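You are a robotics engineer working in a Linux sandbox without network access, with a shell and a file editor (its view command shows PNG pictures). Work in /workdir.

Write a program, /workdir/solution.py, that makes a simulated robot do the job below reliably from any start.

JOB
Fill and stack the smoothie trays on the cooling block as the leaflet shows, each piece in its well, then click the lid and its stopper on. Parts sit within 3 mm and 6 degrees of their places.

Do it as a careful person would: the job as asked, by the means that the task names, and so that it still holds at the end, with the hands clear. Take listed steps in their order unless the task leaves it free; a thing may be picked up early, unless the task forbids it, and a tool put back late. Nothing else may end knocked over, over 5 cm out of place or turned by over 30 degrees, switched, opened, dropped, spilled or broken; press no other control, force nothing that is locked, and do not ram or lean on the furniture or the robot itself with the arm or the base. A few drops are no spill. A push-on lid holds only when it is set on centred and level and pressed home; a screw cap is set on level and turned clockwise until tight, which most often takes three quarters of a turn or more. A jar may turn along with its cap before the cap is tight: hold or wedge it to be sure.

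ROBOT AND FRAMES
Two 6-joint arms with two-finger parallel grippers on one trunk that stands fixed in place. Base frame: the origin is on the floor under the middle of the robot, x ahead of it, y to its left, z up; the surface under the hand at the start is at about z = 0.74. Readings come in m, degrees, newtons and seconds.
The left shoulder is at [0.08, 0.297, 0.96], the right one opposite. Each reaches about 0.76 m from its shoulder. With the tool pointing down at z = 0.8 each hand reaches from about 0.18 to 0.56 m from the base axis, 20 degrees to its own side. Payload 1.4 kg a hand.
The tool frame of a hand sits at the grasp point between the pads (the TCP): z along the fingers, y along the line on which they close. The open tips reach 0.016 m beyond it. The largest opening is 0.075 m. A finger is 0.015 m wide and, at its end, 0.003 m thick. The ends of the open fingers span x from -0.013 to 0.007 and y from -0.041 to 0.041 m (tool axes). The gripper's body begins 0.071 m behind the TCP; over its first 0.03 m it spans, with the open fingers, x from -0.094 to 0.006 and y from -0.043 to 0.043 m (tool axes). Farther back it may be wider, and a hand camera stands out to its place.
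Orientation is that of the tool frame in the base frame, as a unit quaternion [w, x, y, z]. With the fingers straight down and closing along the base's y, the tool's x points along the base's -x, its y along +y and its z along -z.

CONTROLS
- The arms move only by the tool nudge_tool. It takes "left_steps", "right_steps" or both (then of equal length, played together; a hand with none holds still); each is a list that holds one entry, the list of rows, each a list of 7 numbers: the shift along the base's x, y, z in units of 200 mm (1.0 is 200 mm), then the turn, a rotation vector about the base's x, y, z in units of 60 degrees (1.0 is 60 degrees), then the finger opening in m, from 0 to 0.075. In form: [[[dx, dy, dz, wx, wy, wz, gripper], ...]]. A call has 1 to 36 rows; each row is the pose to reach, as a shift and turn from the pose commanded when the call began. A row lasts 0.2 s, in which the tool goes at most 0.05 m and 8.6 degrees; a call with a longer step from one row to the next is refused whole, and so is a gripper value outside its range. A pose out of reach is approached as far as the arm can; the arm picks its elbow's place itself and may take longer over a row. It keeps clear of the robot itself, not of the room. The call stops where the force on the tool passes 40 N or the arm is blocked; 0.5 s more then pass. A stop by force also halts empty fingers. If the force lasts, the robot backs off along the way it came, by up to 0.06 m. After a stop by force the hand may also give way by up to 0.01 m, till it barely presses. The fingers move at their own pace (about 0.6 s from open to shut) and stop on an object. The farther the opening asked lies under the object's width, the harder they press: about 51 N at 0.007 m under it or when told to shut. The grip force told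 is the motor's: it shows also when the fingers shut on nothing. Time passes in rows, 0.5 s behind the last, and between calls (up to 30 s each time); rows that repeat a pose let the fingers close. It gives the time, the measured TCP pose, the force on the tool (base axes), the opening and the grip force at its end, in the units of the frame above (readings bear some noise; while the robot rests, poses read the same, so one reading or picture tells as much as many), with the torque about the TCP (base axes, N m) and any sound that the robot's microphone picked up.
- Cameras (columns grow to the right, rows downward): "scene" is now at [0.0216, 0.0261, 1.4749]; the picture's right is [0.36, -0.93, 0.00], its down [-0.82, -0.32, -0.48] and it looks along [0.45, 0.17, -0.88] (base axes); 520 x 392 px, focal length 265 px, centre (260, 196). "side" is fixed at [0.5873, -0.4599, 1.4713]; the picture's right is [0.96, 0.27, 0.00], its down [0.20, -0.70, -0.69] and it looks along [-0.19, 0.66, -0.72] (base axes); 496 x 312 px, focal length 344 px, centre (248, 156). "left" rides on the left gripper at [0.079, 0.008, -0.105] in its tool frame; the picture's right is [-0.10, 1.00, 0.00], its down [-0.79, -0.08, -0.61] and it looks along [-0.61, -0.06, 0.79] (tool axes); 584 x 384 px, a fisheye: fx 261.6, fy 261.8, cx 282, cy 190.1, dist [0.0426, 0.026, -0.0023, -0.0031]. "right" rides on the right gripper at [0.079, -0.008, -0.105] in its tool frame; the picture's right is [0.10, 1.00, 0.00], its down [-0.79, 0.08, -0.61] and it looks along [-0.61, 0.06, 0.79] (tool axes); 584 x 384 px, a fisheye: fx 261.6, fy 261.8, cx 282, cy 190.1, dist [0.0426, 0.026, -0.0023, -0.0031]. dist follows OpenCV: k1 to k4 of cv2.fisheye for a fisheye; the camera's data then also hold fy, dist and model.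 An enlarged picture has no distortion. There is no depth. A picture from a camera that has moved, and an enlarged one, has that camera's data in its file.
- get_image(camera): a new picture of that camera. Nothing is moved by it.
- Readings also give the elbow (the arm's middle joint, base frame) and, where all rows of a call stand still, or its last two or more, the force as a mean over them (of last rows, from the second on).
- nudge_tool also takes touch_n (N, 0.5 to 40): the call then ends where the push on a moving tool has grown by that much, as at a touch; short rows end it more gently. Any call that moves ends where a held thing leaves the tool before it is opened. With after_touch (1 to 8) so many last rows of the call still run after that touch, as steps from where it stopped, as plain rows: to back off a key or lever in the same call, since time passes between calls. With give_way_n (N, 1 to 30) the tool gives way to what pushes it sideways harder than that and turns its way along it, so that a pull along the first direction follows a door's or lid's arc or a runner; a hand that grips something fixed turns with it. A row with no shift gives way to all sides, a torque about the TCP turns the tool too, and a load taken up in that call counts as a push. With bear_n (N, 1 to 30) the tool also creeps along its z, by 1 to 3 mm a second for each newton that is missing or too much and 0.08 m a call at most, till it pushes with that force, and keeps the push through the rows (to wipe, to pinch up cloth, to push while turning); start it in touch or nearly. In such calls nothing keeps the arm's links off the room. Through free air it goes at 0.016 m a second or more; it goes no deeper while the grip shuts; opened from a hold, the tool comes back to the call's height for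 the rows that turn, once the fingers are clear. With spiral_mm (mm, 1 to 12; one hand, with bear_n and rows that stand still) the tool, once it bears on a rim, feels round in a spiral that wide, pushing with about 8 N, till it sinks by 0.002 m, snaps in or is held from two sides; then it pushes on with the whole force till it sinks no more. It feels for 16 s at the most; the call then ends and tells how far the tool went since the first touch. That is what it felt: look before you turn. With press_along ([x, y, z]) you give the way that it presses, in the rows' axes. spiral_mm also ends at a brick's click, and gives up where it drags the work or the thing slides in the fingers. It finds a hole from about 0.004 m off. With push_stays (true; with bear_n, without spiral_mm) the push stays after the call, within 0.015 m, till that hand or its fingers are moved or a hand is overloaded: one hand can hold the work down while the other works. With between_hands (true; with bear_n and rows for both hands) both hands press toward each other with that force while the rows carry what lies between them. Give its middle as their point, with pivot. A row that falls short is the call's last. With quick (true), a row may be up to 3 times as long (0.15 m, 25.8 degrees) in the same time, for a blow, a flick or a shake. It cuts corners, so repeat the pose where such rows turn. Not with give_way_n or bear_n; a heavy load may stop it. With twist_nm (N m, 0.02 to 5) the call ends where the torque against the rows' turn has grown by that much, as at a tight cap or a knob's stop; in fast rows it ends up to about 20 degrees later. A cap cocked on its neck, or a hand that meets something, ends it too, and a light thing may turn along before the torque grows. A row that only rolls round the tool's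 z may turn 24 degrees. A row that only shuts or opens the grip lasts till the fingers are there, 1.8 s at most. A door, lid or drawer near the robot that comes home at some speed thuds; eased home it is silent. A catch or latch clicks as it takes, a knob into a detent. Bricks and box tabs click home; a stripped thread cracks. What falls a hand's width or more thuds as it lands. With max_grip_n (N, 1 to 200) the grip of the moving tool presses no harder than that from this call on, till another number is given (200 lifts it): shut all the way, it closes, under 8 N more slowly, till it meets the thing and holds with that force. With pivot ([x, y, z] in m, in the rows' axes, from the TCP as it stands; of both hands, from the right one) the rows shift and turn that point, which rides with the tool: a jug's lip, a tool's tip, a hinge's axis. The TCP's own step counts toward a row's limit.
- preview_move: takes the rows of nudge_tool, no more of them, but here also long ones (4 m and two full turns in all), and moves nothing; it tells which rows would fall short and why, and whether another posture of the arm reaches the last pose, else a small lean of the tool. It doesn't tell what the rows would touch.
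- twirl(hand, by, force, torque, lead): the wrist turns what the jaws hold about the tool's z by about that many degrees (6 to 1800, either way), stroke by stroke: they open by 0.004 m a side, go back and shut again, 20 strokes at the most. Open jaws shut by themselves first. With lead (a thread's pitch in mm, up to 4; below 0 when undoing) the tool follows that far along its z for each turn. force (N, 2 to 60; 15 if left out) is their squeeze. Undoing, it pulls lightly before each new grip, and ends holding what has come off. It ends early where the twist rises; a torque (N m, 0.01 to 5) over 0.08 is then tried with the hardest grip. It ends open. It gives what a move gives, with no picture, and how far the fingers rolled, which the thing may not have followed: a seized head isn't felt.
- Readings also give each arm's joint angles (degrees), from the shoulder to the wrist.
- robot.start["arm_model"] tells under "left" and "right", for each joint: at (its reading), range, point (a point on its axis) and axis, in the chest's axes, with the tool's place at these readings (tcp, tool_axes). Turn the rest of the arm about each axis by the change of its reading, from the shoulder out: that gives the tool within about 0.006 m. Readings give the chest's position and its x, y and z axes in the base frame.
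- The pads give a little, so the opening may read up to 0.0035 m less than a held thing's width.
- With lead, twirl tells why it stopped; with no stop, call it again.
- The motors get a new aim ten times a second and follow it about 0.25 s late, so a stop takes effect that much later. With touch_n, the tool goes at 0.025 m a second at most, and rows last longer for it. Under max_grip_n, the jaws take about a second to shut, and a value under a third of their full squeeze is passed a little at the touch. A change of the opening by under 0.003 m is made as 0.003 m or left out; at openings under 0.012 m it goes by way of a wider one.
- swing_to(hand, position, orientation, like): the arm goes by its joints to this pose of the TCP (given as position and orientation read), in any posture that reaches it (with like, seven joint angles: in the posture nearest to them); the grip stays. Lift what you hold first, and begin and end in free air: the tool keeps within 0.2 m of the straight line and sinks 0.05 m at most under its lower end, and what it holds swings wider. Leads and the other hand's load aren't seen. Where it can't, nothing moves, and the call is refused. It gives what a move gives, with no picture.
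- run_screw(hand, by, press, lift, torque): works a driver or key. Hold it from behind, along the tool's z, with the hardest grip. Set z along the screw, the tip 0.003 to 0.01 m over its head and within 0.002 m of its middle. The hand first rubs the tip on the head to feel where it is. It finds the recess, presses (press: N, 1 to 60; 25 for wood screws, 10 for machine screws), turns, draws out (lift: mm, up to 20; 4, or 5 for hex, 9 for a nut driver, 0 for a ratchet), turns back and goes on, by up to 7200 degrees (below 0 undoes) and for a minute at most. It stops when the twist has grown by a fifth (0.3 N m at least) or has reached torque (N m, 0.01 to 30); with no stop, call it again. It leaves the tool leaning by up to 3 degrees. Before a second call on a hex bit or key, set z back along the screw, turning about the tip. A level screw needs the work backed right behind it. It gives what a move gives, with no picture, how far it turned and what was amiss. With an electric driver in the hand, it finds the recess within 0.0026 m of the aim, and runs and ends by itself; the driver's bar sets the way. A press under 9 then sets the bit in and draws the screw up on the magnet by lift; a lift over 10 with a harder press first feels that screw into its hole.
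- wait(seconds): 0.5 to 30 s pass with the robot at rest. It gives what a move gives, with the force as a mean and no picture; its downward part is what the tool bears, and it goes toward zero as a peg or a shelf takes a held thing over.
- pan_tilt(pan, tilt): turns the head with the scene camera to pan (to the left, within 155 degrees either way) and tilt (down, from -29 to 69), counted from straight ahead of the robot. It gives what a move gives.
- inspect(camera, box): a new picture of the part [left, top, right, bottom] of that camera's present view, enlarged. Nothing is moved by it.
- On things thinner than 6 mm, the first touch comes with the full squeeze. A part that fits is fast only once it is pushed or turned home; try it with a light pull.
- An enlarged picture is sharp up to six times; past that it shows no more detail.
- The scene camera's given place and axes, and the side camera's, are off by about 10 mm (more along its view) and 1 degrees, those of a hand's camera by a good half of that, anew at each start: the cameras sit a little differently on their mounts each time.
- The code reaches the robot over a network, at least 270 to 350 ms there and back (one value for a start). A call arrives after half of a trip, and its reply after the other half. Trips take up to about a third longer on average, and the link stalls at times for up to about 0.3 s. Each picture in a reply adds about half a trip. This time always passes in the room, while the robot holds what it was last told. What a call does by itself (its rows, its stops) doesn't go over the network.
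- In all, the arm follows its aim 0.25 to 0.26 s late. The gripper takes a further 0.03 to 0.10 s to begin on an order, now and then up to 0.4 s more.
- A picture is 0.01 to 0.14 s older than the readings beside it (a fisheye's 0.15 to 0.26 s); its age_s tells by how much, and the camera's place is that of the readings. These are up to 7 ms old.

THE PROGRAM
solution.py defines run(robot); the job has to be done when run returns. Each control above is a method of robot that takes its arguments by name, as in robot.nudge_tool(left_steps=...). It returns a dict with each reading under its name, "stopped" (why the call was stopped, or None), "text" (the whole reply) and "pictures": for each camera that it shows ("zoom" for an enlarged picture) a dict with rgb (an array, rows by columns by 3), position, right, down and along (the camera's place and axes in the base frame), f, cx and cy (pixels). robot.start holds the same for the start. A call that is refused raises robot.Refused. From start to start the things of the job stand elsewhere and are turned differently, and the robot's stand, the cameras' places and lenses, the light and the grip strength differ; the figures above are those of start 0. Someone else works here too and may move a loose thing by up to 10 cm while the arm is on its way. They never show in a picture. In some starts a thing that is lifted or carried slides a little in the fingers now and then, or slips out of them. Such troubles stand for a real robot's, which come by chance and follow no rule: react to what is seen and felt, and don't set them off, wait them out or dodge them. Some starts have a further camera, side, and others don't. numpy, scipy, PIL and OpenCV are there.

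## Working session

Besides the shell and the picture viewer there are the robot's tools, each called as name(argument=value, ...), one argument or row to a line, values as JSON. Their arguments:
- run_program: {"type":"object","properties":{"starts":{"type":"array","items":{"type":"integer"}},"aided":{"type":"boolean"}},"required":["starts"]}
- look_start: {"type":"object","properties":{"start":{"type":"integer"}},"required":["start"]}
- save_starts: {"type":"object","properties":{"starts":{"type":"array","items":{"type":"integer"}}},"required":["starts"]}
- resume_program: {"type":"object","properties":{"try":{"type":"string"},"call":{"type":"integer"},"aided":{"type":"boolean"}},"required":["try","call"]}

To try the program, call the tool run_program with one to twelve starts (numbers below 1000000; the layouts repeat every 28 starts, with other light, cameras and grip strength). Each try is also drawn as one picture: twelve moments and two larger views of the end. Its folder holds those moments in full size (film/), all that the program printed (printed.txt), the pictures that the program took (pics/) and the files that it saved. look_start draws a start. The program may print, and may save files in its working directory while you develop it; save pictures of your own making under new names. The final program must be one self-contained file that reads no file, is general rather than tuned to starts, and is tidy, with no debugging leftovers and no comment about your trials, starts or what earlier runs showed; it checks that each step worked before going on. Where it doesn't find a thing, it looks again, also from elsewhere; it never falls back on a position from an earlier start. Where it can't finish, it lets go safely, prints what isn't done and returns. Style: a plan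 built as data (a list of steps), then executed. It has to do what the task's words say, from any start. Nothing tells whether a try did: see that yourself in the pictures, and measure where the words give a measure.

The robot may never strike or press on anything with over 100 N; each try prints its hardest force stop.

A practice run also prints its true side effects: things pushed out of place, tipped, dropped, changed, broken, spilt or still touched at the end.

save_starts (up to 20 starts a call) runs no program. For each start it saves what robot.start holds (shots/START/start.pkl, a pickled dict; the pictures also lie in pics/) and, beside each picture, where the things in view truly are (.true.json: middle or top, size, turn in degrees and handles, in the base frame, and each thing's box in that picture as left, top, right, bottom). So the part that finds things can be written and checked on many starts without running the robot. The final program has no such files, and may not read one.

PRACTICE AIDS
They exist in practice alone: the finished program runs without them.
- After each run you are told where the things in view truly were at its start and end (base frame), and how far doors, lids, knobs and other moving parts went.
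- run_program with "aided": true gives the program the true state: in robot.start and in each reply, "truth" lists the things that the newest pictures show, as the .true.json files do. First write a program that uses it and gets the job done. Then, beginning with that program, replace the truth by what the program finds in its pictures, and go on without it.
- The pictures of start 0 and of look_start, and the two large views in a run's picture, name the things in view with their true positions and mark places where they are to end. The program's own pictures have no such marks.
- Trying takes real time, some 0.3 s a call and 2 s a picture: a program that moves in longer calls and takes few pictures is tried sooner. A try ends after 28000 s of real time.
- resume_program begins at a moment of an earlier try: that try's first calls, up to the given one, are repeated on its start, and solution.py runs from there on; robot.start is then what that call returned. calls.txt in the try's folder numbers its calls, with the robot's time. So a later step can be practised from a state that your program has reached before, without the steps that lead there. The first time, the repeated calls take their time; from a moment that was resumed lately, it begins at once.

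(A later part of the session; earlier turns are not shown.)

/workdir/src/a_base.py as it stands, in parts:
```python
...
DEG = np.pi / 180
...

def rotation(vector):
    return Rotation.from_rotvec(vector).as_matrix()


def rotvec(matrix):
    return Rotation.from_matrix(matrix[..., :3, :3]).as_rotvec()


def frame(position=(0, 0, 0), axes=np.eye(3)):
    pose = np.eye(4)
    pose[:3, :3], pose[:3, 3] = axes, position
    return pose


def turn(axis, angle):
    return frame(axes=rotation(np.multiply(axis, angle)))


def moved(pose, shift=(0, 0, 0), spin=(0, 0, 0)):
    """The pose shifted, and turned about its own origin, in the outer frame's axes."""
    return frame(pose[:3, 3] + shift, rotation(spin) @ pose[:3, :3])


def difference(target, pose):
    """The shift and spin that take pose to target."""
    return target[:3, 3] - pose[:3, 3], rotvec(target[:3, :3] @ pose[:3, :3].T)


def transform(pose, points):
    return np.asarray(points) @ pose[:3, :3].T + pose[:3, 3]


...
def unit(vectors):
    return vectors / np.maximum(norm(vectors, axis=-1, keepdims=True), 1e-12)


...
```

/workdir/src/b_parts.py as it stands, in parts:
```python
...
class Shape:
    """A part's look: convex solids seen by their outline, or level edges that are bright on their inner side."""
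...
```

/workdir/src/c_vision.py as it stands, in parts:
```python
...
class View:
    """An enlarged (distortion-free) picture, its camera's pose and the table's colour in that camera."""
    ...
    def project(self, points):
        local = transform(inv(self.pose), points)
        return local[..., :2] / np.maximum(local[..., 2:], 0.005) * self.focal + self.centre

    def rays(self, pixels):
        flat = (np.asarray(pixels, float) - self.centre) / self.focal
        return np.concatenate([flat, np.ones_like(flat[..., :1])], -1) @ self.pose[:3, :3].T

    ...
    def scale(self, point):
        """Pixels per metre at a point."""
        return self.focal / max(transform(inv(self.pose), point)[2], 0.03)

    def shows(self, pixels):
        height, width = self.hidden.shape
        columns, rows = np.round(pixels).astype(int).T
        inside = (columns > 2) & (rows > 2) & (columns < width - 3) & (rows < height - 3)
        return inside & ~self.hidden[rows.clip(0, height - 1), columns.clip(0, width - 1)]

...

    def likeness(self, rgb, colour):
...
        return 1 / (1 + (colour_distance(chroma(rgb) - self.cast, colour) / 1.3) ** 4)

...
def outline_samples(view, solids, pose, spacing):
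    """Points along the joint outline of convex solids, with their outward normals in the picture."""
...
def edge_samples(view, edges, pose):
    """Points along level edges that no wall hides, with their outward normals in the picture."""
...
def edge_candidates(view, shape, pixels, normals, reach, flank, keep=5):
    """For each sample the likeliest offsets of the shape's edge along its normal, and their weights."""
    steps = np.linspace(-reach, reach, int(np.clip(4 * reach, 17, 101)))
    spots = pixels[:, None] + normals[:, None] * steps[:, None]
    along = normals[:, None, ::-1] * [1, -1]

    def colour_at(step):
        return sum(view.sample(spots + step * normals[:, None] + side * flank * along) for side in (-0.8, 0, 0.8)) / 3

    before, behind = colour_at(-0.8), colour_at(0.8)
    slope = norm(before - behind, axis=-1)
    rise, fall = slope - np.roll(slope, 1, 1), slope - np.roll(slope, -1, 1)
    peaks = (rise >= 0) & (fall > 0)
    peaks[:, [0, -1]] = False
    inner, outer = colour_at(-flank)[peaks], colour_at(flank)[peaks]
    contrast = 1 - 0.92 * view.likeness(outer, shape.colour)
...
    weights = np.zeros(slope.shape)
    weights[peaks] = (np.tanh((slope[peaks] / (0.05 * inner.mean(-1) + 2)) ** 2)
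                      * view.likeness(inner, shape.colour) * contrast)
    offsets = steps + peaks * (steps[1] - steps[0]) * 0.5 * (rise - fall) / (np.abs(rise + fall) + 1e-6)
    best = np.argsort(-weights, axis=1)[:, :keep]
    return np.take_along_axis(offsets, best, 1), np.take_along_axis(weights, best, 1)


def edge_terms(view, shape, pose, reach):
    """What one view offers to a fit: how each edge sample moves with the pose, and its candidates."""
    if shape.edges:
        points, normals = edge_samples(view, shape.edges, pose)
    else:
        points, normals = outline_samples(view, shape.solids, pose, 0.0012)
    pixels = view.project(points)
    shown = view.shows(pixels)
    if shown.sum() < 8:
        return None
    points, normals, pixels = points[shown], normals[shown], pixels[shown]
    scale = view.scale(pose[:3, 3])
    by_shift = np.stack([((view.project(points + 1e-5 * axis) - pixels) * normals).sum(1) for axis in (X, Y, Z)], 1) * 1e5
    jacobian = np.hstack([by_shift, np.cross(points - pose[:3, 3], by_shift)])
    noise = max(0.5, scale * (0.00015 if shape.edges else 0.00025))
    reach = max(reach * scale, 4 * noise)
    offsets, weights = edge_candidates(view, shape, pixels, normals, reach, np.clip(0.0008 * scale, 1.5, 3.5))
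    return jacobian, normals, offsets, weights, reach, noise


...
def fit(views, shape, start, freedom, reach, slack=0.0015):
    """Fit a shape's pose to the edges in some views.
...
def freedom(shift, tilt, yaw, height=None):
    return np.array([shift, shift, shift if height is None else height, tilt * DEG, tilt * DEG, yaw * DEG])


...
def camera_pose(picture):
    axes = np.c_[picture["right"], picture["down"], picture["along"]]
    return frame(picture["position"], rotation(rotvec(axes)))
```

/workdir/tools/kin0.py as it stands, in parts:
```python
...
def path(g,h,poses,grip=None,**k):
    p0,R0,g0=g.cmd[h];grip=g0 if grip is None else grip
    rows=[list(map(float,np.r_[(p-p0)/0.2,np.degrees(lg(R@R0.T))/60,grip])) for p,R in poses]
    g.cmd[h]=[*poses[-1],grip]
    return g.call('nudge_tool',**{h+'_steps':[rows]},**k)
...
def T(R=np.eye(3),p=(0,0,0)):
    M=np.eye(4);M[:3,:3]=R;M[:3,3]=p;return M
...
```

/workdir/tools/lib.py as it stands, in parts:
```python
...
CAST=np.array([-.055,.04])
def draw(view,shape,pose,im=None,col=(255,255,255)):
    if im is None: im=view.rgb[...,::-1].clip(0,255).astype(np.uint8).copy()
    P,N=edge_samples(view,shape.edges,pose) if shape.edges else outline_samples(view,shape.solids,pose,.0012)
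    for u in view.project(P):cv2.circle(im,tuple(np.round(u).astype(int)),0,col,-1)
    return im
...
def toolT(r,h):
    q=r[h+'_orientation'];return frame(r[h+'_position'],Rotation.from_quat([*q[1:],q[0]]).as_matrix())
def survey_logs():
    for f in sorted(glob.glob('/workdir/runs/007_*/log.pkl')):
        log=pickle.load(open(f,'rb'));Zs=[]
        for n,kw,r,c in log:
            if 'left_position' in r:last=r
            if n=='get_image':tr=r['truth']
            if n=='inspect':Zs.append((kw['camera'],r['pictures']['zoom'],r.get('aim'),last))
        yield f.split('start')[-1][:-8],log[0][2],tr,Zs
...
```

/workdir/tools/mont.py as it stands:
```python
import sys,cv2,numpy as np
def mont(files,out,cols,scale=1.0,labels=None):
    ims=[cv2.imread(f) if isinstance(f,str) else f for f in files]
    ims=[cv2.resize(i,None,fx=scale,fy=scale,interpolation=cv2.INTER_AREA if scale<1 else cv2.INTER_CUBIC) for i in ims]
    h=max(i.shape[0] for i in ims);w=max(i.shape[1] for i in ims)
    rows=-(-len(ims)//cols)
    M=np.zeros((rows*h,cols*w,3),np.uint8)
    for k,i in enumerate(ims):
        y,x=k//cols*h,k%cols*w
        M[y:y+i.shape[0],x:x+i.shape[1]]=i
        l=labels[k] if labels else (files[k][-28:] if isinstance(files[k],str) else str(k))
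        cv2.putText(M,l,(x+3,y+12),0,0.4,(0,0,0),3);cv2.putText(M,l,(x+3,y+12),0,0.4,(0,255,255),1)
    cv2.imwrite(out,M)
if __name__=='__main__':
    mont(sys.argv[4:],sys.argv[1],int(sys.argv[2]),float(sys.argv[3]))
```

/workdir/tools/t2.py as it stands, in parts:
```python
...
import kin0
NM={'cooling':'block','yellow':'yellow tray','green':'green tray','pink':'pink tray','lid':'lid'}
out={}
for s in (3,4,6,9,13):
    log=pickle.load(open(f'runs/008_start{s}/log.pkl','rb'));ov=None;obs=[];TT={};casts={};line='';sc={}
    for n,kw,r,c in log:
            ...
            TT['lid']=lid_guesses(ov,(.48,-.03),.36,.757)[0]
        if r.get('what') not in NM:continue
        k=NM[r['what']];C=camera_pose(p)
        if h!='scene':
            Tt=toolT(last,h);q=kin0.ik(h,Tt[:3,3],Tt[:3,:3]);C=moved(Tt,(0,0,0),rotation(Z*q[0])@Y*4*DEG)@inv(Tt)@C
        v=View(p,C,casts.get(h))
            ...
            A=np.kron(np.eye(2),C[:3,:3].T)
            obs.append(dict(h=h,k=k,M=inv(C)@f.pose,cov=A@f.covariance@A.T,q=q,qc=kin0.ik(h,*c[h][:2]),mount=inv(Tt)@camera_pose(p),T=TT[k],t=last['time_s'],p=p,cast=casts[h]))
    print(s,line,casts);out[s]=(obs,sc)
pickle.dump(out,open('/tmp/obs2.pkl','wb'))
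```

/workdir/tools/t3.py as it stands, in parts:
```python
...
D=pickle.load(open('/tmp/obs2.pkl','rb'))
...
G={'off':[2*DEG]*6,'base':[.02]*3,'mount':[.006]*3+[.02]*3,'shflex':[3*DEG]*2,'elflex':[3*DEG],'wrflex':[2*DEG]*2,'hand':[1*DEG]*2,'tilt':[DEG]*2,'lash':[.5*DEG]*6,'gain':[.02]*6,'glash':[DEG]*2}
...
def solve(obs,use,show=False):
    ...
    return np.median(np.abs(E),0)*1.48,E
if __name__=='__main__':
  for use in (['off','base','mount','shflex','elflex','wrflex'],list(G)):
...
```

View /workdir/v/a.png

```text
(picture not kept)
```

```bash
cd /workdir && tools/r <<'E'
s=open('src/c_vision.py').read()
s=s.replace('''    def likeness(self, rgb, colour):
''','''    def likeness(self, rgb, colour):
        if colour == "dark":
            return np.ones(rgb.shape[:-1])
''')
s=s.replace('''    if shape.edges:
        contrast = np.maximum(contrast, (before - behind).sum(-1)[peaks] > 0)
''','''    brighter = (before - behind).sum(-1)[peaks] > 0
    if shape.edges or shape.colour == "dark":
        contrast = np.maximum(contrast, brighter == bool(shape.edges))
''')
open('src/c_vision.py','w').write(s)
E
cat >> tools/lib.py <<'E'
def edge_pixels(v,sh,pose,reach=.001):
    P,N=outline_samples(v,sh.solids,pose,.001) if not sh.edges else edge_samples(v,sh.edges,pose);u=v.project(P);ok=v.shows(u);u,N=u[ok],N[ok];sc=v.scale(pose[:3,3])
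    o,w=edge_candidates(v,sh,u,N,reach*sc,np.clip(.0008*sc,1.5,3.5));w=w*np.exp(-.5*(o/(reach*sc))**2);i=w.argmax(1);k=np.arange(len(i));ok=w[k,i]>.4
    return (u+N*o[k,i][:,None])[ok]
def sdist(v,solids,pose,u):
    ds=[]
    for so in solids:
        px=v.project(transform(pose,so));h=px[cv2.convexHull(px.astype(np.float32),returnPoints=False)[:,0]];n=unit((np.roll(h,-1,0)-h)[:,::-1]*[1,-1])
        ds.append((u@n.T-(h*n).sum(1)).max(1))
    return np.min(ds,0)/v.scale(pose[:3,3])
MD=np.r_[[1e3]*3,[1/DEG]*3]
def dif(a,b): return np.concatenate(difference(a,b))*MD
E
cat > /tmp/a.py <<'E'
from lib import *
from scipy.sparse import lil_matrix
def secs(d): # z,xmin,xmax,inner,outer
    zs=np.array([.016,d[0],-.03,-.044]);t=.016-zs
    return np.c_[zs,d[1]-d[2]*t,.006+d[3]*t,d[4]+d[5]*t,d[6:10]]
def solids(d,gap):
    S=[np.array([(x,gap/2+y,z) for x in(a,b) for y in(c,e)]) for z,a,b,c,e in secs(d)]
    return [np.vstack(p)*[1,sg,1] for p in zip(S,S[1:]) for sg in(1,-1)]
d=np.array([-.009,-.0065,.83,0,0,.025,.0025,.008,.017,.026]);data=[];ids={}
for f in sorted(glob.glob('runs/00[78]_*/log.pkl')):
  for n,k,r,c in pickle.load(open(f,'rb')):
    if 'left_position' in r:last=r
    if n=='inspect' and 'aim' not in r and last[k['camera']+'_finger_gap']>.01:
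        h=k['camera'];p=r['pictures']['zoom'];data.append((ids.setdefault((f,h),len(ids)),View(p,inv(toolT(last,h))@camera_pose(p),CAST),last[h+'_finger_gap']))
poses={}
for i,v,gap in data:
    if i not in poses:
        f=fit([v],Shape('dark',.05,solids(d,gap)),np.eye(4),freedom(.006,1,1),.012);poses[i]=f.pose;print(round(f.support,2),end=' ')
for it in range(3):
    U=[edge_pixels(v,Shape('dark',.05,solids(d,gap)),poses[i],.002 if it==0 else .001) for i,v,gap in data]
    U=[u[(lambda P:P[:,2]>-.03)(v.pose[:3,3]+v.rays(u)*((.006-v.pose[0,3])/v.rays(u)[:,:1]))] for u,(i,v,g) in zip(U,data)]
    def res(x):
        PP=[frame(a[:3],rotation(a[3:])) for a in x[10:].reshape(-1,6)]
        return np.concatenate([sdist(v,solids(x[:10],gap),PP[i],u)/.0003 for (i,v,gap),u in zip(data,U)]+[(x[10:].reshape(-1,6)/freedom(.005,.6,.6)).ravel(),(x[:10]-d)/.05])
    x=np.r_[d,np.concatenate([dif(poses[i],np.eye(4))/MD for i in range(len(ids))])];S=lil_matrix((len(res(x)),len(x)));S[:,:10]=1;a=0
    for (i,v,g),u in zip(data,U):S[a:a+len(u),10+6*i:16+6*i]=1;a+=len(u)
    for j in range(len(x)-10):S[a+j,10+j]=1
    from scipy.optimize._numdiff import approx_derivative
    for _ in range(6):
        r=res(x);J=approx_derivative(res,x,'2-point',abs_step=1e-6,sparsity=S).toarray();w=1/(1+r**2);w[a:]=1
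        x=x-np.linalg.solve(J.T@(J*w[:,None]),J.T@(w*r))
    d=x[:10];poses=[frame(a[:3],rotation(a[3:])) for a in x[10:].reshape(-1,6)];print('\n',d*1e3,np.median(abs(r))*.3)
E=x[10:].reshape(-1,6)*MD;print(E.mean(0),E.std(0),abs(E).max(0));print(secs(d)*1e3)
mont([draw(v,Shape('dark',.05,solids(d,gap)),poses[i],col=(0,0,255)) for i,v,gap in data[-5::2]],'v/a.png',3)
E
time tools/r /tmp/a.py
```

```text
0.72 0.78 0.74 0.72 0.77 0.68 0.69 0.75 0.73 0.8 0.73 0.81 0.73 0.74 0.73 0.73 0.68 0.71 0.83 0.76 0.69 0.73 0.79 0.77 0.52 0.53 0.41 0.49 0.53 0.46 0.5 0.48 0.55 0.52 
 [-11.8   -5.38 869.23  17.45  -0.01   4.99   2.75   7.42  14.68  20.33] 0.06950110444534653

 [-11.81  -5.39 876.55  17.54  -0.02   6.65   2.75   7.41  14.67  20.34] 0.06739793555550203

 [-11.81  -5.39 876.56  17.24  -0.02   6.38   2.75   7.41  14.68  20.37] 0.06735365146857618
[ 0.48  1.11 -0.67 -0.11  0.01  0.02] [4.56 4.09 5.18 0.36 0.4  0.53] [11.03  8.56 12.49  0.92  1.01  1.31]
[[ 16.    -5.39   6.    -0.02   2.75]
 [-11.81 -29.76   6.48   0.16   7.41]
 [-30.   -45.71   6.79   0.27  14.68]
 [-44.   -57.98   7.03   0.36  20.37]]
real	0m16.382s
user	0m15.002s
sys	0m0.835s
```

View /workdir/v/a.png

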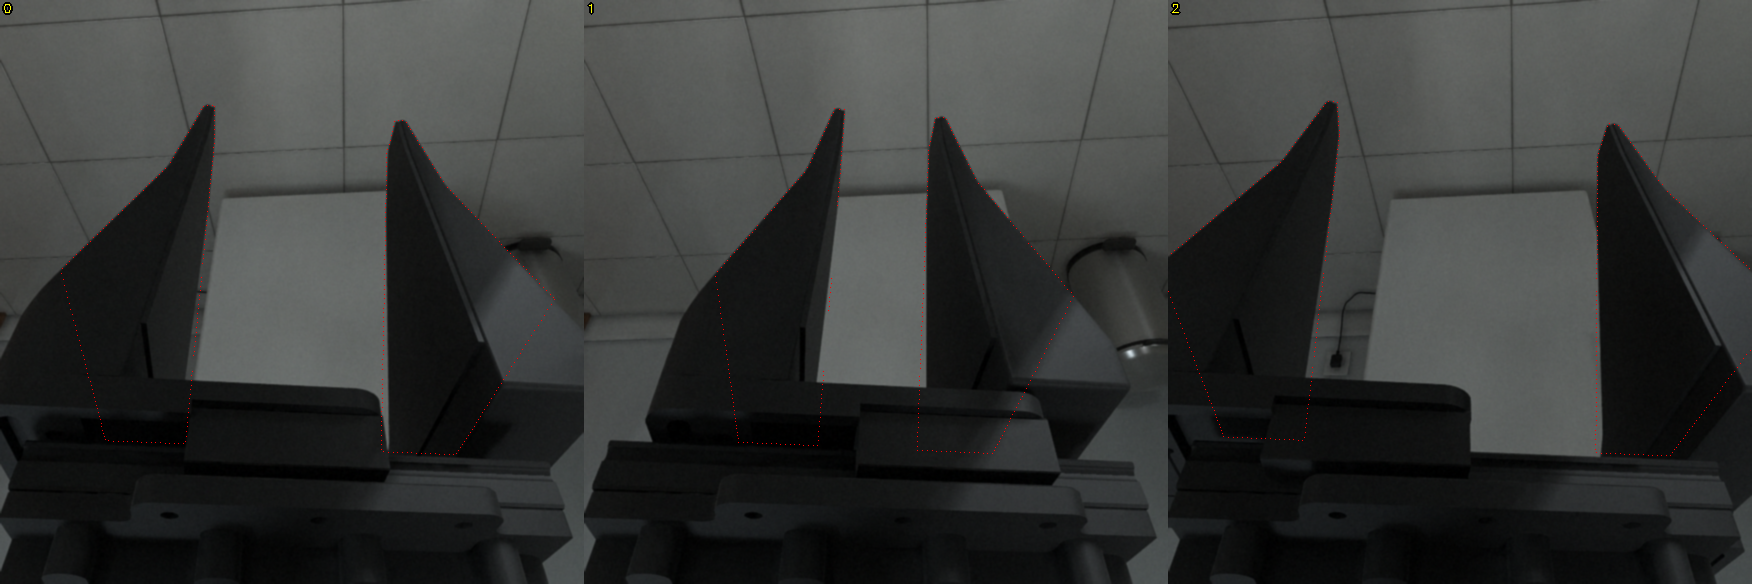

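```bash
cd /workdir && cat >> src/b_parts.py <<'E'
# Cross-sections of a finger in the tool frame: z, least x, greatest x, inner and outer face beyond the pad.
FINGER = np.array([(0.016, -0.0054, 0.0060, 0.0, 0.00275), (-0.0118, -0.0298, 0.0065, 0.00016, 0.0074),
                   (-0.044, -0.058, 0.0070, 0.00036, 0.0204), (-0.058, -0.092, 0.0070, 0.0004, 0.027)])
PALM = np.array(list(product((-0.094, 0.007), (-0.047, 0.047), (-0.087, -0.054))))


def finger_solids(gap, sections=FINGER):
    rings = [[(x, gap / 2 + y, z) for x in (low, high) for y in faces] for z, low, high, *faces in sections]
    return [np.vstack(pair) * [1, side, 1] for pair in zip(rings, rings[1:]) for side in (1, -1)]


E
tools/r <<'E'
s=open('src/b_parts.py').read().replace('}\n\n\n# Cross','}\n\n# Cross');open('src/b_parts.py','w').write(s)
s=open('tools/t2.py').read()
s=s.replace("for s in (3,4,6,9,13):\n    log=pickle.load(open(f'runs/008_start{s}/log.pkl','rb'));","for fn in sorted(glob.glob('runs/00[78]_*/log.pkl')):\n    s=int(fn.split('start')[1][:-8]);mounts={};log=pickle.load(open(fn,'rb'));ins=[r for n,_,r,_ in log if n=='inspect']\n    if '007' in fn:\n        for r in ins:\n            for k,a in zip(NM,ins[3:8]):\n                if 'aim' in r and np.allclose(r['aim'],a['aim']):r['what']=k\n    ")
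s=s.replace("        if r.get('what') not in NM","        if 'aim' not in r and h not in mounts:\n            M=inv(toolT(last,h))@camera_pose(p);f=fit([View(p,M,CAST)],Shape('dark',.05,finger_solids(last[h+'_finger_gap'],FINGER[:3])),np.eye(4),freedom(.005,.6,.6),.016);mounts[h]=inv(f.pose)@M;line+=' F%.2f'%f.support\n        if r.get('what') not in NM")
s=s.replace("C=moved(Tt,(0,0,0),rotation(Z*q[0])@Y*4*DEG)@inv(Tt)@C","C=Tt@mounts[h]").replace("mount=inv(Tt)@camera_pose(p)","mount=mounts[h],start=log[0][2][h+'_joint angles']").replace(",p=p,",",p=p if k=='lid' else None,").replace("print(s,line,casts)","print(s,line)")
open('tools/t2.py','w').write(s)
E
tools/r tools/t2.py
cat > tools/t4.py <<'E'
from t3 import *
G['mount']=[.0005]*3+[.003]*3;G['len']=[.002]*4
m0=model
def model(P,o):
    L=kin0.L1,kin0.L2,kin0.L3,kin0.L4;kin0.L1,kin0.L2,kin0.L3,kin0.L4=np.add(L,P['len']);T=m0(P,o);kin0.L1,kin0.L2,kin0.L3,kin0.L4=L;return T
names=[k+str(i) for k in G for i in range(len(G[k]))];n=len(names);sig0=np.concatenate(list(G.values()))
def lin(obs):
    ids={}
    for o in obs:o['id']=ids.setdefault((o['k'],*o['T'][:2,3].round(3)),len(ids))
    so=np.concatenate([[.02,.02,.0007,.002,.002,.05] if k[0]=='lid' else [.0003,.0003,.0002,.001,.001,.005] for k in ids])
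    def un(x):
        P={};i=0
        for k in G:P[k]=x[i:i+len(G[k])];i+=len(G[k])
        return P
    def err(x):
        P={'left':un(x[:n]),'right':un(x[n:2*n])};O=x[2*n:].reshape(-1,6)
        return np.concatenate([np.concatenate(difference(model(P[o['h']],o)@o['M'],moved(o['T'],O[o['id'],:3],O[o['id'],3:]))) for o in obs])
    w=np.tile(np.r_[[.0004]*3,[.12*DEG]*3],len(obs));sg=np.r_[sig0,sig0,so]
    r=least_squares(lambda x:np.r_[err(x*sg)/w,x],0*sg,loss='soft_l1',f_scale=2,max_nfev=8);x=r.x*sg;e=err(x)
    J=np.array([(err(x+1e-6*d)-e)*1e6 for d in np.eye(len(x))]).T
    return J/w[:,None],(J@x-e)/w,so
import os
if not os.path.exists('/tmp/lin.pkl'):
    pickle.dump({s:lin([o for o in obs if not(s in(9,13) and o['t']>160 and o['k']=='lid') and not (s==27 and o['k']=='yellow tray')]) for s,(obs,sc) in D.items()},open('/tmp/lin.pkl','wb'))
LIN=pickle.load(open('/tmp/lin.pkl','rb'))
def em(drop=(),zero=('off','base','mount'),its=150):
    keep=np.array([not k.startswith(drop) for k in names]);mu=np.zeros(n);sg=np.where(keep,sig0,1e-7);Wt={s:1 for s in LIN};z=np.array([k.startswith(zero) for k in names])
    for it in range(its):
        Xs=[];V=[];R=[]
        for s,(J,y,so) in LIN.items():
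            pr=np.r_[sg,sg,so]**-2;m=np.r_[mu,mu,0*so];w=Wt[s]*np.ones(len(y));C=inv(J.T@(J*w[:,None])+np.diag(pr));x=m+C@(J.T@(w*(y-J@m)));r=(y-J@x).reshape(-1,6)
            Wt[s]=np.repeat(1.25/(1+(r**2).mean(1)/4),6);Xs+=[x[:n],x[n:2*n]];V+=[np.diag(C)[:n],np.diag(C)[n:2*n]]
            if len(r)>20:R.append(r)
        Xs=np.array(Xs);mu=Xs.mean(0)*~z;sg=np.sqrt(((Xs-mu)**2).mean(0)+np.mean(V,0))
    R=np.vstack(R)*np.r_[[.4]*3,[.12]*3];print(drop,'resid',np.median(abs(R),0)*1.48)
    u=np.array([1e3 if k[:-1] in('base','len') or k in('mount0','mount1','mount2') else 100 if 'gain' in k else 1/DEG for k in names])
    print('  '+'; '.join('%s %.2f~%.2f'%(k,a,b) for k,a,b,c in zip(names,mu*u,sg*u,keep) if c));return Xs*u
if __name__=='__main__':
    em();Xs=em(('gain','len','hand'))
    print(Xs[:,:9].round(1))
E
rm -f /tmp/lin.pkl; time tools/r tools/t4.py
```

```text
1  8 8 7 8 7 F0.58 F0.69 7 6 7 8 7 8 8 8 7
10  8 8 8 7 7 F0.62 F0.64 7 7 7 7 7 7 8 7 7
11  7 8 7 8 7 F0.61 F0.37 7 7 7 8 7 7 8 7 7
12  8 8 8 8 8 F0.65 F0.68 7 7 7 8 6 8 8 8 7
15  9 8 8 8 7 F0.67 F0.67 7 6 7 7 7 7 7 8 7
2  9 8 7 8 7 F0.68 F0.63 7 6 7 9 7 6 8 7 7
21  8 7 7 8 8 F0.67 F0.68 7 7 7 9 7 7 8 8 7
23  9 8 8 8 8 F0.65 F0.68 7 6 7 8 7 6 8 8 7
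26  8 8 8 8 7 F0.64 F0.67 7 7 7 8 7 7 8 8 7
27  9 8 8 8 7 F0.65 F0.67 7 6 7 7 7 7 8 7 7
7  8 8 8 8 7 F0.62 F0.70 7 7 6 8 7 7 6 7 7
8  8 8 8 8 8 F0.66 F0.70 7 7 7 8 7 7 8 7 7
13  9 8 8 8 7 F0.50 F0.54 7 7 7 7 8 8 7 8 7 7 8 7 7 7 8 8 7 9 7 8 8 7 8 6 8 7 7 8 7 7 8 7 8 8 8 7 7 7 8 6 7 7 8 7
3  8 8 8 7 8 F0.41 F0.50 7 7 7 7 8 7 7 7 7 6 8 7 7 6 7 7 7 7 7 7 7 7 6 6 7 5 7 8 7 6 6 6 8 6 6 7 6 6 8 8 5 8 6 6
4  8 8 8 8 7 F0.46 F0.51 8 7 7 7 8 7 8 7 6 8 8 8 7 7 6 7 8 7 6 7 8 6 7 8 7 7 8 7 7 8 7 7 7 7 7 7 8 7 8 7 5 6 7 7
6  8 7 8 8 7 F0.44 F0.54 8 7 7 6 7 6 8 6 7 7 6 8 7 7 7 7 6 7 7 6 7 7 7 7 8 7 7 7 6 6 7 8 6 8 7 7 6 7 7 8 7 7 7 7
9  8 8 8 8 7 F0.44 F0.55 8 7 7 7 7 9 8 7 6 7 8 7 8 6 7 7 7 7 7 6 8 7 8 7 7 7 7 8 7 8 7 7 7 7 7 7 7 7 7 7 7 7 7 7
() resid [0.38 0.54 0.24 0.1  0.11 0.1 ]
  off0 -0.00~0.54; off1 -0.00~0.23; off2 0.00~0.13; off3 -0.00~2.41; off4 0.00~1.52; off5 -0.00~2.50; base0 0.00~11.20; base1 0.00~2.71; base2 0.00~0.44; mount0 0.00~1.47; mount1 0.00~0.07; mount2 0.00~0.47; mount3 0.00~0.24; mount4 -0.00~0.56; mount5 -0.00~0.03; shflex0 0.47~0.03; shflex1 0.32~0.06; elflex0 0.35~0.31; wrflex0 0.74~0.13; wrflex1 -0.10~0.09; hand0 0.09~0.02; hand1 0.08~0.04; tilt0 -0.05~0.20; tilt1 -0.94~0.27; lash0 -0.17~0.07; lash1 -0.09~0.03; lash2 -0.01~0.01; lash3 -0.01~0.02; lash4 -0.09~0.01; lash5 -0.05~0.01; gain0 0.01~0.33; gain1 0.38~0.04; gain2 0.40~0.04; gain3 0.33~0.15; gain4 -1.58~0.17; gain5 -0.02~0.01; glash0 0.04~0.08; glash1 -0.03~0.02; len0 -0.96~0.48; len1 -0.20~0.21; len2 0.96~0.32; len3 -2.23~1.02
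('gain', 'len', 'hand') resid [0.4  0.56 0.24 0.11 0.1  0.1 ]
  off0 -0.00~0.56; off1 0.00~0.20; off2 0.00~0.23; off3 -0.00~2.50; off4 0.00~1.51; off5 -0.00~2.51; base0 0.00~11.09; base1 0.00~2.68; base2 -0.00~1.76; mount0 0.00~1.51; mount1 0.00~0.07; mount2 -0.00~2.17; mount3 0.00~0.24; mount4 -0.00~0.57; mount5 -0.00~0.03; shflex0 0.45~0.06; shflex1 0.19~0.04; elflex0 0.41~0.14; wrflex0 0.73~0.16; wrflex1 0.93~0.10; tilt0 -0.07~0.22; tilt1 -0.96~0.27; lash0 -0.18~0.09; lash1 -0.09~0.03; lash2 -0.02~0.01; lash3 -0.01~0.03; lash4 -0.08~0.01; lash5 -0.05~0.01; glash0 0.03~0.08; glash1 -0.03~0.02
[[  0.6  -0.    0.2   3.3  -1.7   2.1  16.2   0.4  -0.9]
 [  0.1   0.    0.   -5.7   0.2  -1.1 -23.3  -1.6  -0.6]
 [ -0.1   0.1  -0.1  -2.4   0.6   1.2  -9.8  -2.8   0.1]
 [ -0.1   0.   -0.   -0.9   0.1   3.9  -3.1  -2.7   0.6]
 [  1.2   0.1   0.2  -0.6  -3.7  -2.6  -1.8   4.7  -1.4]
 [  0.1  -0.3  -0.2  -3.7  -0.6   0.  -19.2   1.4   2.4]
 [ -0.4  -0.2   0.2   5.1  -0.4  -4.2  23.7   6.3  -2.2]
 [  0.8   0.   -0.    0.8  -2.9  -1.5   5.4   0.5   0.6]
 [ -0.2   0.    0.1  -0.9   0.7   0.5  -2.3  -1.8  -0.3]
 [ -0.2  -0.   -0.    0.9   0.8  -1.4   5.    0.4   0.5]
 [  0.5  -0.1   0.1   0.6  -1.   -1.9   4.3   0.9  -1.4]
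 [ -0.6   0.1   0.    1.    1.9  -1.2   3.6  -2.4  -0.5]
 [ -0.5  -0.1   0.1  -0.7   1.6  -1.3  -0.6  -0.9  -0.3]
 [ -0.    0.    0.   -0.5   0.2   2.   -1.5   0.1  -0.7]
 [  0.1   0.2   0.2   1.8  -0.3  -1.3  10.5   1.6   0.1]
 [  0.6  -0.    0.   -0.1  -1.2   0.4   1.4   1.4  -0.9]
 [  0.5   0.   -0.1  -1.   -2.1  -2.   -3.3   4.3   1. ]
 [  0.5  -0.1  -0.1  -3.8  -1.6   0.2 -15.6   0.6   1. ]
 [ -1.    0.1   0.1   0.7   3.3   1.4   3.9  -4.   -0.9]
 [ -1.   -0.1  -0.1  -4.6   2.   -0.1 -21.7   1.    1.2]
 [ -0.3   0.    0.1   2.7   0.9  -3.2  12.3   0.4  -1.2]
 [ -1.1   0.2   0.    3.5   0.9  -3.7   8.5   6.2   2.3]
 [ -0.7   0.1  -0.   -0.9   2.7   0.3  -2.7  -3.    0.6]
 [  0.3   0.    0.   -1.   -1.2   3.2  -3.9  -1.   -0.4]
 [ -0.3   0.2   0.2  -0.2   0.8   1.6   1.   -1.1  -1.6]
 [ -0.8  -0.1  -0.    3.1   0.7   5.7   9.9  -2.7  -0.1]
 [  0.3  -0.1   0.1   0.8  -0.7   1.    4.9  -1.   -0.6]
 [  0.2   0.   -0.1   3.7   0.    1.3  16.2  -1.5  -2.2]
 [ -0.4  -0.1  -0.1  -1.    1.7   0.   -3.6  -1.7  -1.3]
 [  0.3   0.2   0.    1.2  -0.1  -1.    6.7  -0.3  -1.9]
 [ -0.1  -0.   -0.    1.5   0.5   1.9   7.2  -1.1  -1.7]
 [ -0.2   0.3   0.3   1.2   0.9  -3.5   8.5   1.1  -0.3]
 [ -0.1   0.1  -0.1  -4.4   1.1  -7.  -20.2   1.9  -1.2]
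 [  0.    0.    0.    0.    0.    0.    0.    0.    0. ]]
real	0m54.660s
user	0m54.164s
sys	0m0.220s
```

```bash
cd /workdir
cat > src/d_chain.py <<'E'
# ---------------------------------------------------------------- an arm's links

# Joints: azimuth, shoulder, elbow, wrist, side, roll.
AZIMUTH, SHOULDER, ELBOW, WRIST, SIDE, ROLL = range(6)
LOWEST = np.array([-115, -25, 35, -85, -60, -114]) * DEG
HIGHEST = np.array([115, 85, 165, 85, 60, 114]) * DEG
ARM_BASES = {"left": (0.06, 0.3, 0.96), "right": (0.06, -0.3, 0.96)}
SHOULDER_OUT, UPPER_ARM, FOREARM, WRIST_LINK, HAND_LINK, TCP_ASIDE = 0.02, 0.264, 0.25224, 0.074, 0.1663, 0.044
FOREARM_BEND = 13.76 * DEG


def forward(joints):
    """Tool poses, from the arm's base, for joint angles."""
    azimuth, shoulder, elbow, wrist, side, roll = np.moveaxis(np.asarray(joints)[..., None], -2, 0)
    pitch = shoulder + elbow + wrist
    links = ((UPPER_ARM, shoulder), (FOREARM, shoulder + elbow - FOREARM_BEND), (WRIST_LINK, pitch))
    reach = SHOULDER_OUT * X + sum(length * (np.sin(angle) * X + np.cos(angle) * Z) for length, angle in links)
    swing = rotation(azimuth * Z)
    axes = swing @ rotation(pitch * Y) @ rotation(-side * X) @ rotation(roll * Z)
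    return frame((swing @ reach[..., None])[..., 0] + axes @ [TCP_ASIDE, 0, HAND_LINK], axes)


def inverse(poses):
    """Joint angles for tool poses; not a number where a pose is out of reach."""
    axes = poses[..., :3, :3]
    x, y, z = np.moveaxis(poses[..., :3, 3] - axes @ [TCP_ASIDE, 0, HAND_LINK], -1, 0)
    azimuth = np.arctan2(y, x)
    local = rotation(-azimuth[..., None] * Z) @ axes
    pitch = np.arctan2(local[..., 0, 2], local[..., 2, 2]) % (2 * np.pi)
    out, up = np.hypot(x, y) - SHOULDER_OUT - WRIST_LINK * np.sin(pitch), z - WRIST_LINK * np.cos(pitch)
    cosine = (out ** 2 + up ** 2 - UPPER_ARM ** 2 - FOREARM ** 2) / (2 * UPPER_ARM * FOREARM)
    bend = np.arccos(np.where(np.abs(cosine) <= 1, cosine, np.nan))
    shoulder = np.arctan2(out, up) - np.arctan2(FOREARM * np.sin(bend), UPPER_ARM + FOREARM * cosine)
    elbow = bend + FOREARM_BEND
    return np.stack([azimuth, shoulder, elbow, pitch - shoulder - elbow, np.arcsin(local[..., 1, 2].clip(-1, 1)),
                     np.arctan2(local[..., 1, 0], local[..., 1, 1])], -1)


def joint_margin(joints):
    return np.nan_to_num(np.minimum(joints - LOWEST, HIGHEST - joints), nan=-1).min(-1)


def derivative(function, at, step=1e-5):
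    here = function(at)
    return here, np.array([function(at + step * axis) - here for axis in np.eye(len(at))]).T / step


class Calibration:
    """Where the tool and its camera truly are for given motor readings, refined by every sighting."""

    # Joint zeros, base shift, base tilt, camera turn about the fingertips, sag of five links.
    TYPICAL = np.r_[[0] * 9, np.array([0, -0.95, 0, 0, 0, 0.45, 0.2, 0.4, 0.73, 0.93]) * DEG]
    SPREAD = np.r_[np.array([0.6, 0.25, 0.25, 2.6, 1.6, 2.6]) * DEG, 0.003, 0.003, 0.002,
                   np.array([0.25, 0.3, 0.25, 0.6, 0.15, 0.15, 0.15, 0.2, 0.2, 0.2]) * DEG]
    SHIFT_PER_WRIST_ZERO = 0.26

    def __init__(self, base, mount):
        self.base, self.mount = frame(base), mount
        self.values, self.covariance = self.TYPICAL.copy(), np.diag(self.SPREAD ** 2)

    def stand(self, values):
        return moved(self.base, values[6:9] + self.SHIFT_PER_WRIST_ZERO * values[WRIST] * X, (*values[9:11], 0))

    @staticmethod
    def deviation(joints, values):
        _, shoulder, elbow, wrist, side, _ = np.moveaxis(joints, -1, 0)
        forearm, pitch, sag = np.sin(shoulder + elbow - FOREARM_BEND), shoulder + elbow + wrist, values[14:]
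        return values[:6] + np.stack([0 * side, sag[0] * np.sin(shoulder) + sag[1] * forearm, sag[2] * forearm,
                                      sag[3] * np.sin(pitch), sag[4] * np.sin(side) * np.cos(pitch), 0 * side], -1)

    def tool(self, joints, values=None):
        values = self.values if values is None else values
        return self.stand(values) @ forward(joints + self.deviation(joints, values))

    def camera(self, joints, values=None):
        values = self.values if values is None else values
        return self.tool(joints, values) @ frame(TIPS, rotation(values[11:14])) @ frame(-TIPS) @ self.mount

    def joints(self, poses):
        true = inverse(inv(self.stand(self.values)) @ poses)
        return true - self.deviation(true - self.values[:6], self.values)

    def learn(self, joints, seen, known, covariance):
        """Take in that a thing whose pose is known was seen so from the camera. False if that can't be."""
        def mismatch(values):
            return np.concatenate(difference(self.camera(joints, values) @ seen, known))

        values = self.values
        for _ in range(3):
            residual, jacobian = derivative(mismatch, values)
            residual = residual + jacobian @ (self.values - values)
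            weight = inv(jacobian @ self.covariance @ jacobian.T + covariance)
            gain = self.covariance @ jacobian.T @ weight
            values = self.values - gain @ residual
        if residual @ weight @ residual > 30:
            return False
        self.values, self.covariance = values, self.covariance - gain @ jacobian @ self.covariance
        return True


E
tools/r <<'E'
s=open('src/a_base.py').read()
s=s.replace('''def rotation(vector):
    return Rotation.from_rotvec(vector).as_matrix()
''','''def rotation(vectors):
    vectors = np.array(vectors, float)
    return Rotation.from_rotvec(vectors.reshape(-1, 3)).as_matrix().reshape(*vectors.shape, 3)
''').replace('''    pose = np.eye(4)
    pose[:3, :3], pose[:3, 3] = axes, position
''','''    pose = np.zeros((*np.broadcast_shapes(np.shape(position)[:-1], np.shape(axes)[:-2]), 4, 4))
    pose[..., :3, :3], pose[..., :3, 3], pose[..., 3, 3] = axes, position, 1
''').replace("rotation(np.multiply(axis, angle))","rotation(np.multiply.outer(angle, axis))").replace("frame(pose[:3, 3] + shift, rotation(spin) @ pose[:3, :3])","frame(pose[..., :3, 3] + shift, rotation(spin) @ pose[..., :3, :3])").replace("target[:3, 3] - pose[:3, 3], rotvec(target[:3, :3] @ pose[:3, :3].T)","target[..., :3, 3] - pose[..., :3, 3], rotvec(target @ inv(pose))")
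open('src/a_base.py','w').write(s)
s=open('src/b_parts.py').read().replace("PALM =","TIPS = np.array([0, 0, 0.016])\nPALM =");open('src/b_parts.py','w').write(s)
E
cat > /tmp/e.py <<'E'
import pickle,time,os
def run(robot):
    LOG=[];h='left';B=frame(ARM_BASES[h]);S={}
    t=time.time();c=time.process_time();a=np.random.rand(300,300)
    for i in range(300):np.exp(a)
    print('cpu',os.cpu_count(),time.time()-t,time.process_time()-c)
    def note(r,tag,goal):
        o=r[h+'_orientation'];S['q']=inverse(inv(B)@frame(r[h+'_position'],Rotation.from_quat([*o[1:],o[0]]).as_matrix()));LOG.append((tag,S['q'],S['aim'].copy(),goal,r[h+'_joint angles'],r['time_s']))
    def swing(q):
        T=B@forward(q);o=Rotation.from_matrix(T[:3,:3]).as_quat();r=robot.swing_to(hand=h,position=T[:3,3].tolist(),orientation=[o[3],*o[:3]]);S['aim']=q.copy();note(r,'swing',q);return r
    up=np.array([.4,1.3,1.1,.9,1.,.9])*DEG;dn=-np.array([.4,2.1,1.1,.9,1.,.9])*DEG
    def go(path,tag,learn=True):
        path=np.array(path);d=np.diff(np.vstack([S['q'],path]),axis=0);tot=path[-1]-S['q']
        aims=path+np.where(np.abs(tot)<.04*DEG,(up+dn)/2,np.where(d>0,up,dn))
        aims=np.vstack([(S['aim']+aims[0])/2,aims]);sh,sp=difference(forward(aims),forward(S['aim']))
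        r=robot.nudge_tool(left_steps=[np.c_[sh/.2,sp/(60*DEG),[.04]*len(sh)].tolist()]);S['aim']=aims[-1];q0=S['q'];note(r,tag,path[-1])
        lag=S['aim']-S['q'];m=np.abs(tot)>=.04*DEG
        if learn:
            up[m&(tot>0)]=lag[m&(tot>0)];dn[m&(tot<0)]=lag[m&(tot<0)]
    def ease(q,n):
        s=np.arange(1,n+1)/n;return S['q']+(q-S['q'])*(s*s*(3-2*s))[:,None]
    def fine(T):
        q=S['q'].copy();fr=[0,2,3,4,5]
        for _ in range(3):
            e,J=derivative(lambda q:np.concatenate(difference(B@forward(q),T))*[1,1,1,.03,.03,.03],q);q[fr]-=np.linalg.lstsq(J[:,fr],e,rcond=None)[0]
        return q
    try:
        print(robot.preview_move(left_steps=[[[0,0,0,0,0,0,.05]]])['text'][:400])
        print(swing(np.radians([110,5,100,75,0,0]))['text'][:300])
        rng=np.random.default_rng(0)
        for i in range(22):
            while 1:
                az=rng.uniform(-50,0)*DEG;r=rng.uniform(.25,.56);T=frame(B[:3,3]+[r*np.cos(az),r*np.sin(az),-.11])@turn(Z,az)@turn(Y,np.pi-rng.uniform(0,25)*DEG)@turn(Z,rng.uniform(-100,100)*DEG)
                if joint_margin(inverse(inv(B)@moved(T,.04*Z)))>3*DEG and T[0,3]<.55:break
            q=inverse(inv(B)@moved(T,.05*Z))
            if i%4==0:swing(q)
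            else:go(ease(q,34),'far',0)
            go(ease(inverse(inv(B)@moved(T,.012*Z)),6),'coarse',0)
            for k in range(3):go(ease(fine(moved(T,.012*Z)),2),'fine%d'%k,i>=11)
            go(ease(fine(moved(T,.004*Z)),3),'down1',i>=11);go(ease(fine(T),3),'down2',i>=11)
            go(ease(inverse(inv(B)@moved(T,.05*Z)),4),'up',0)
    finally:pickle.dump(LOG,open('log.pkl','wb'))
E
cat src/a_base.py src/b_parts.py src/d_chain.py /tmp/e.py > solution.py; sed -i 's/go(ease(q,34)/go(np.linspace(S["q"],q,35)[1:]/' solution.py
```

```text
(no output)
```

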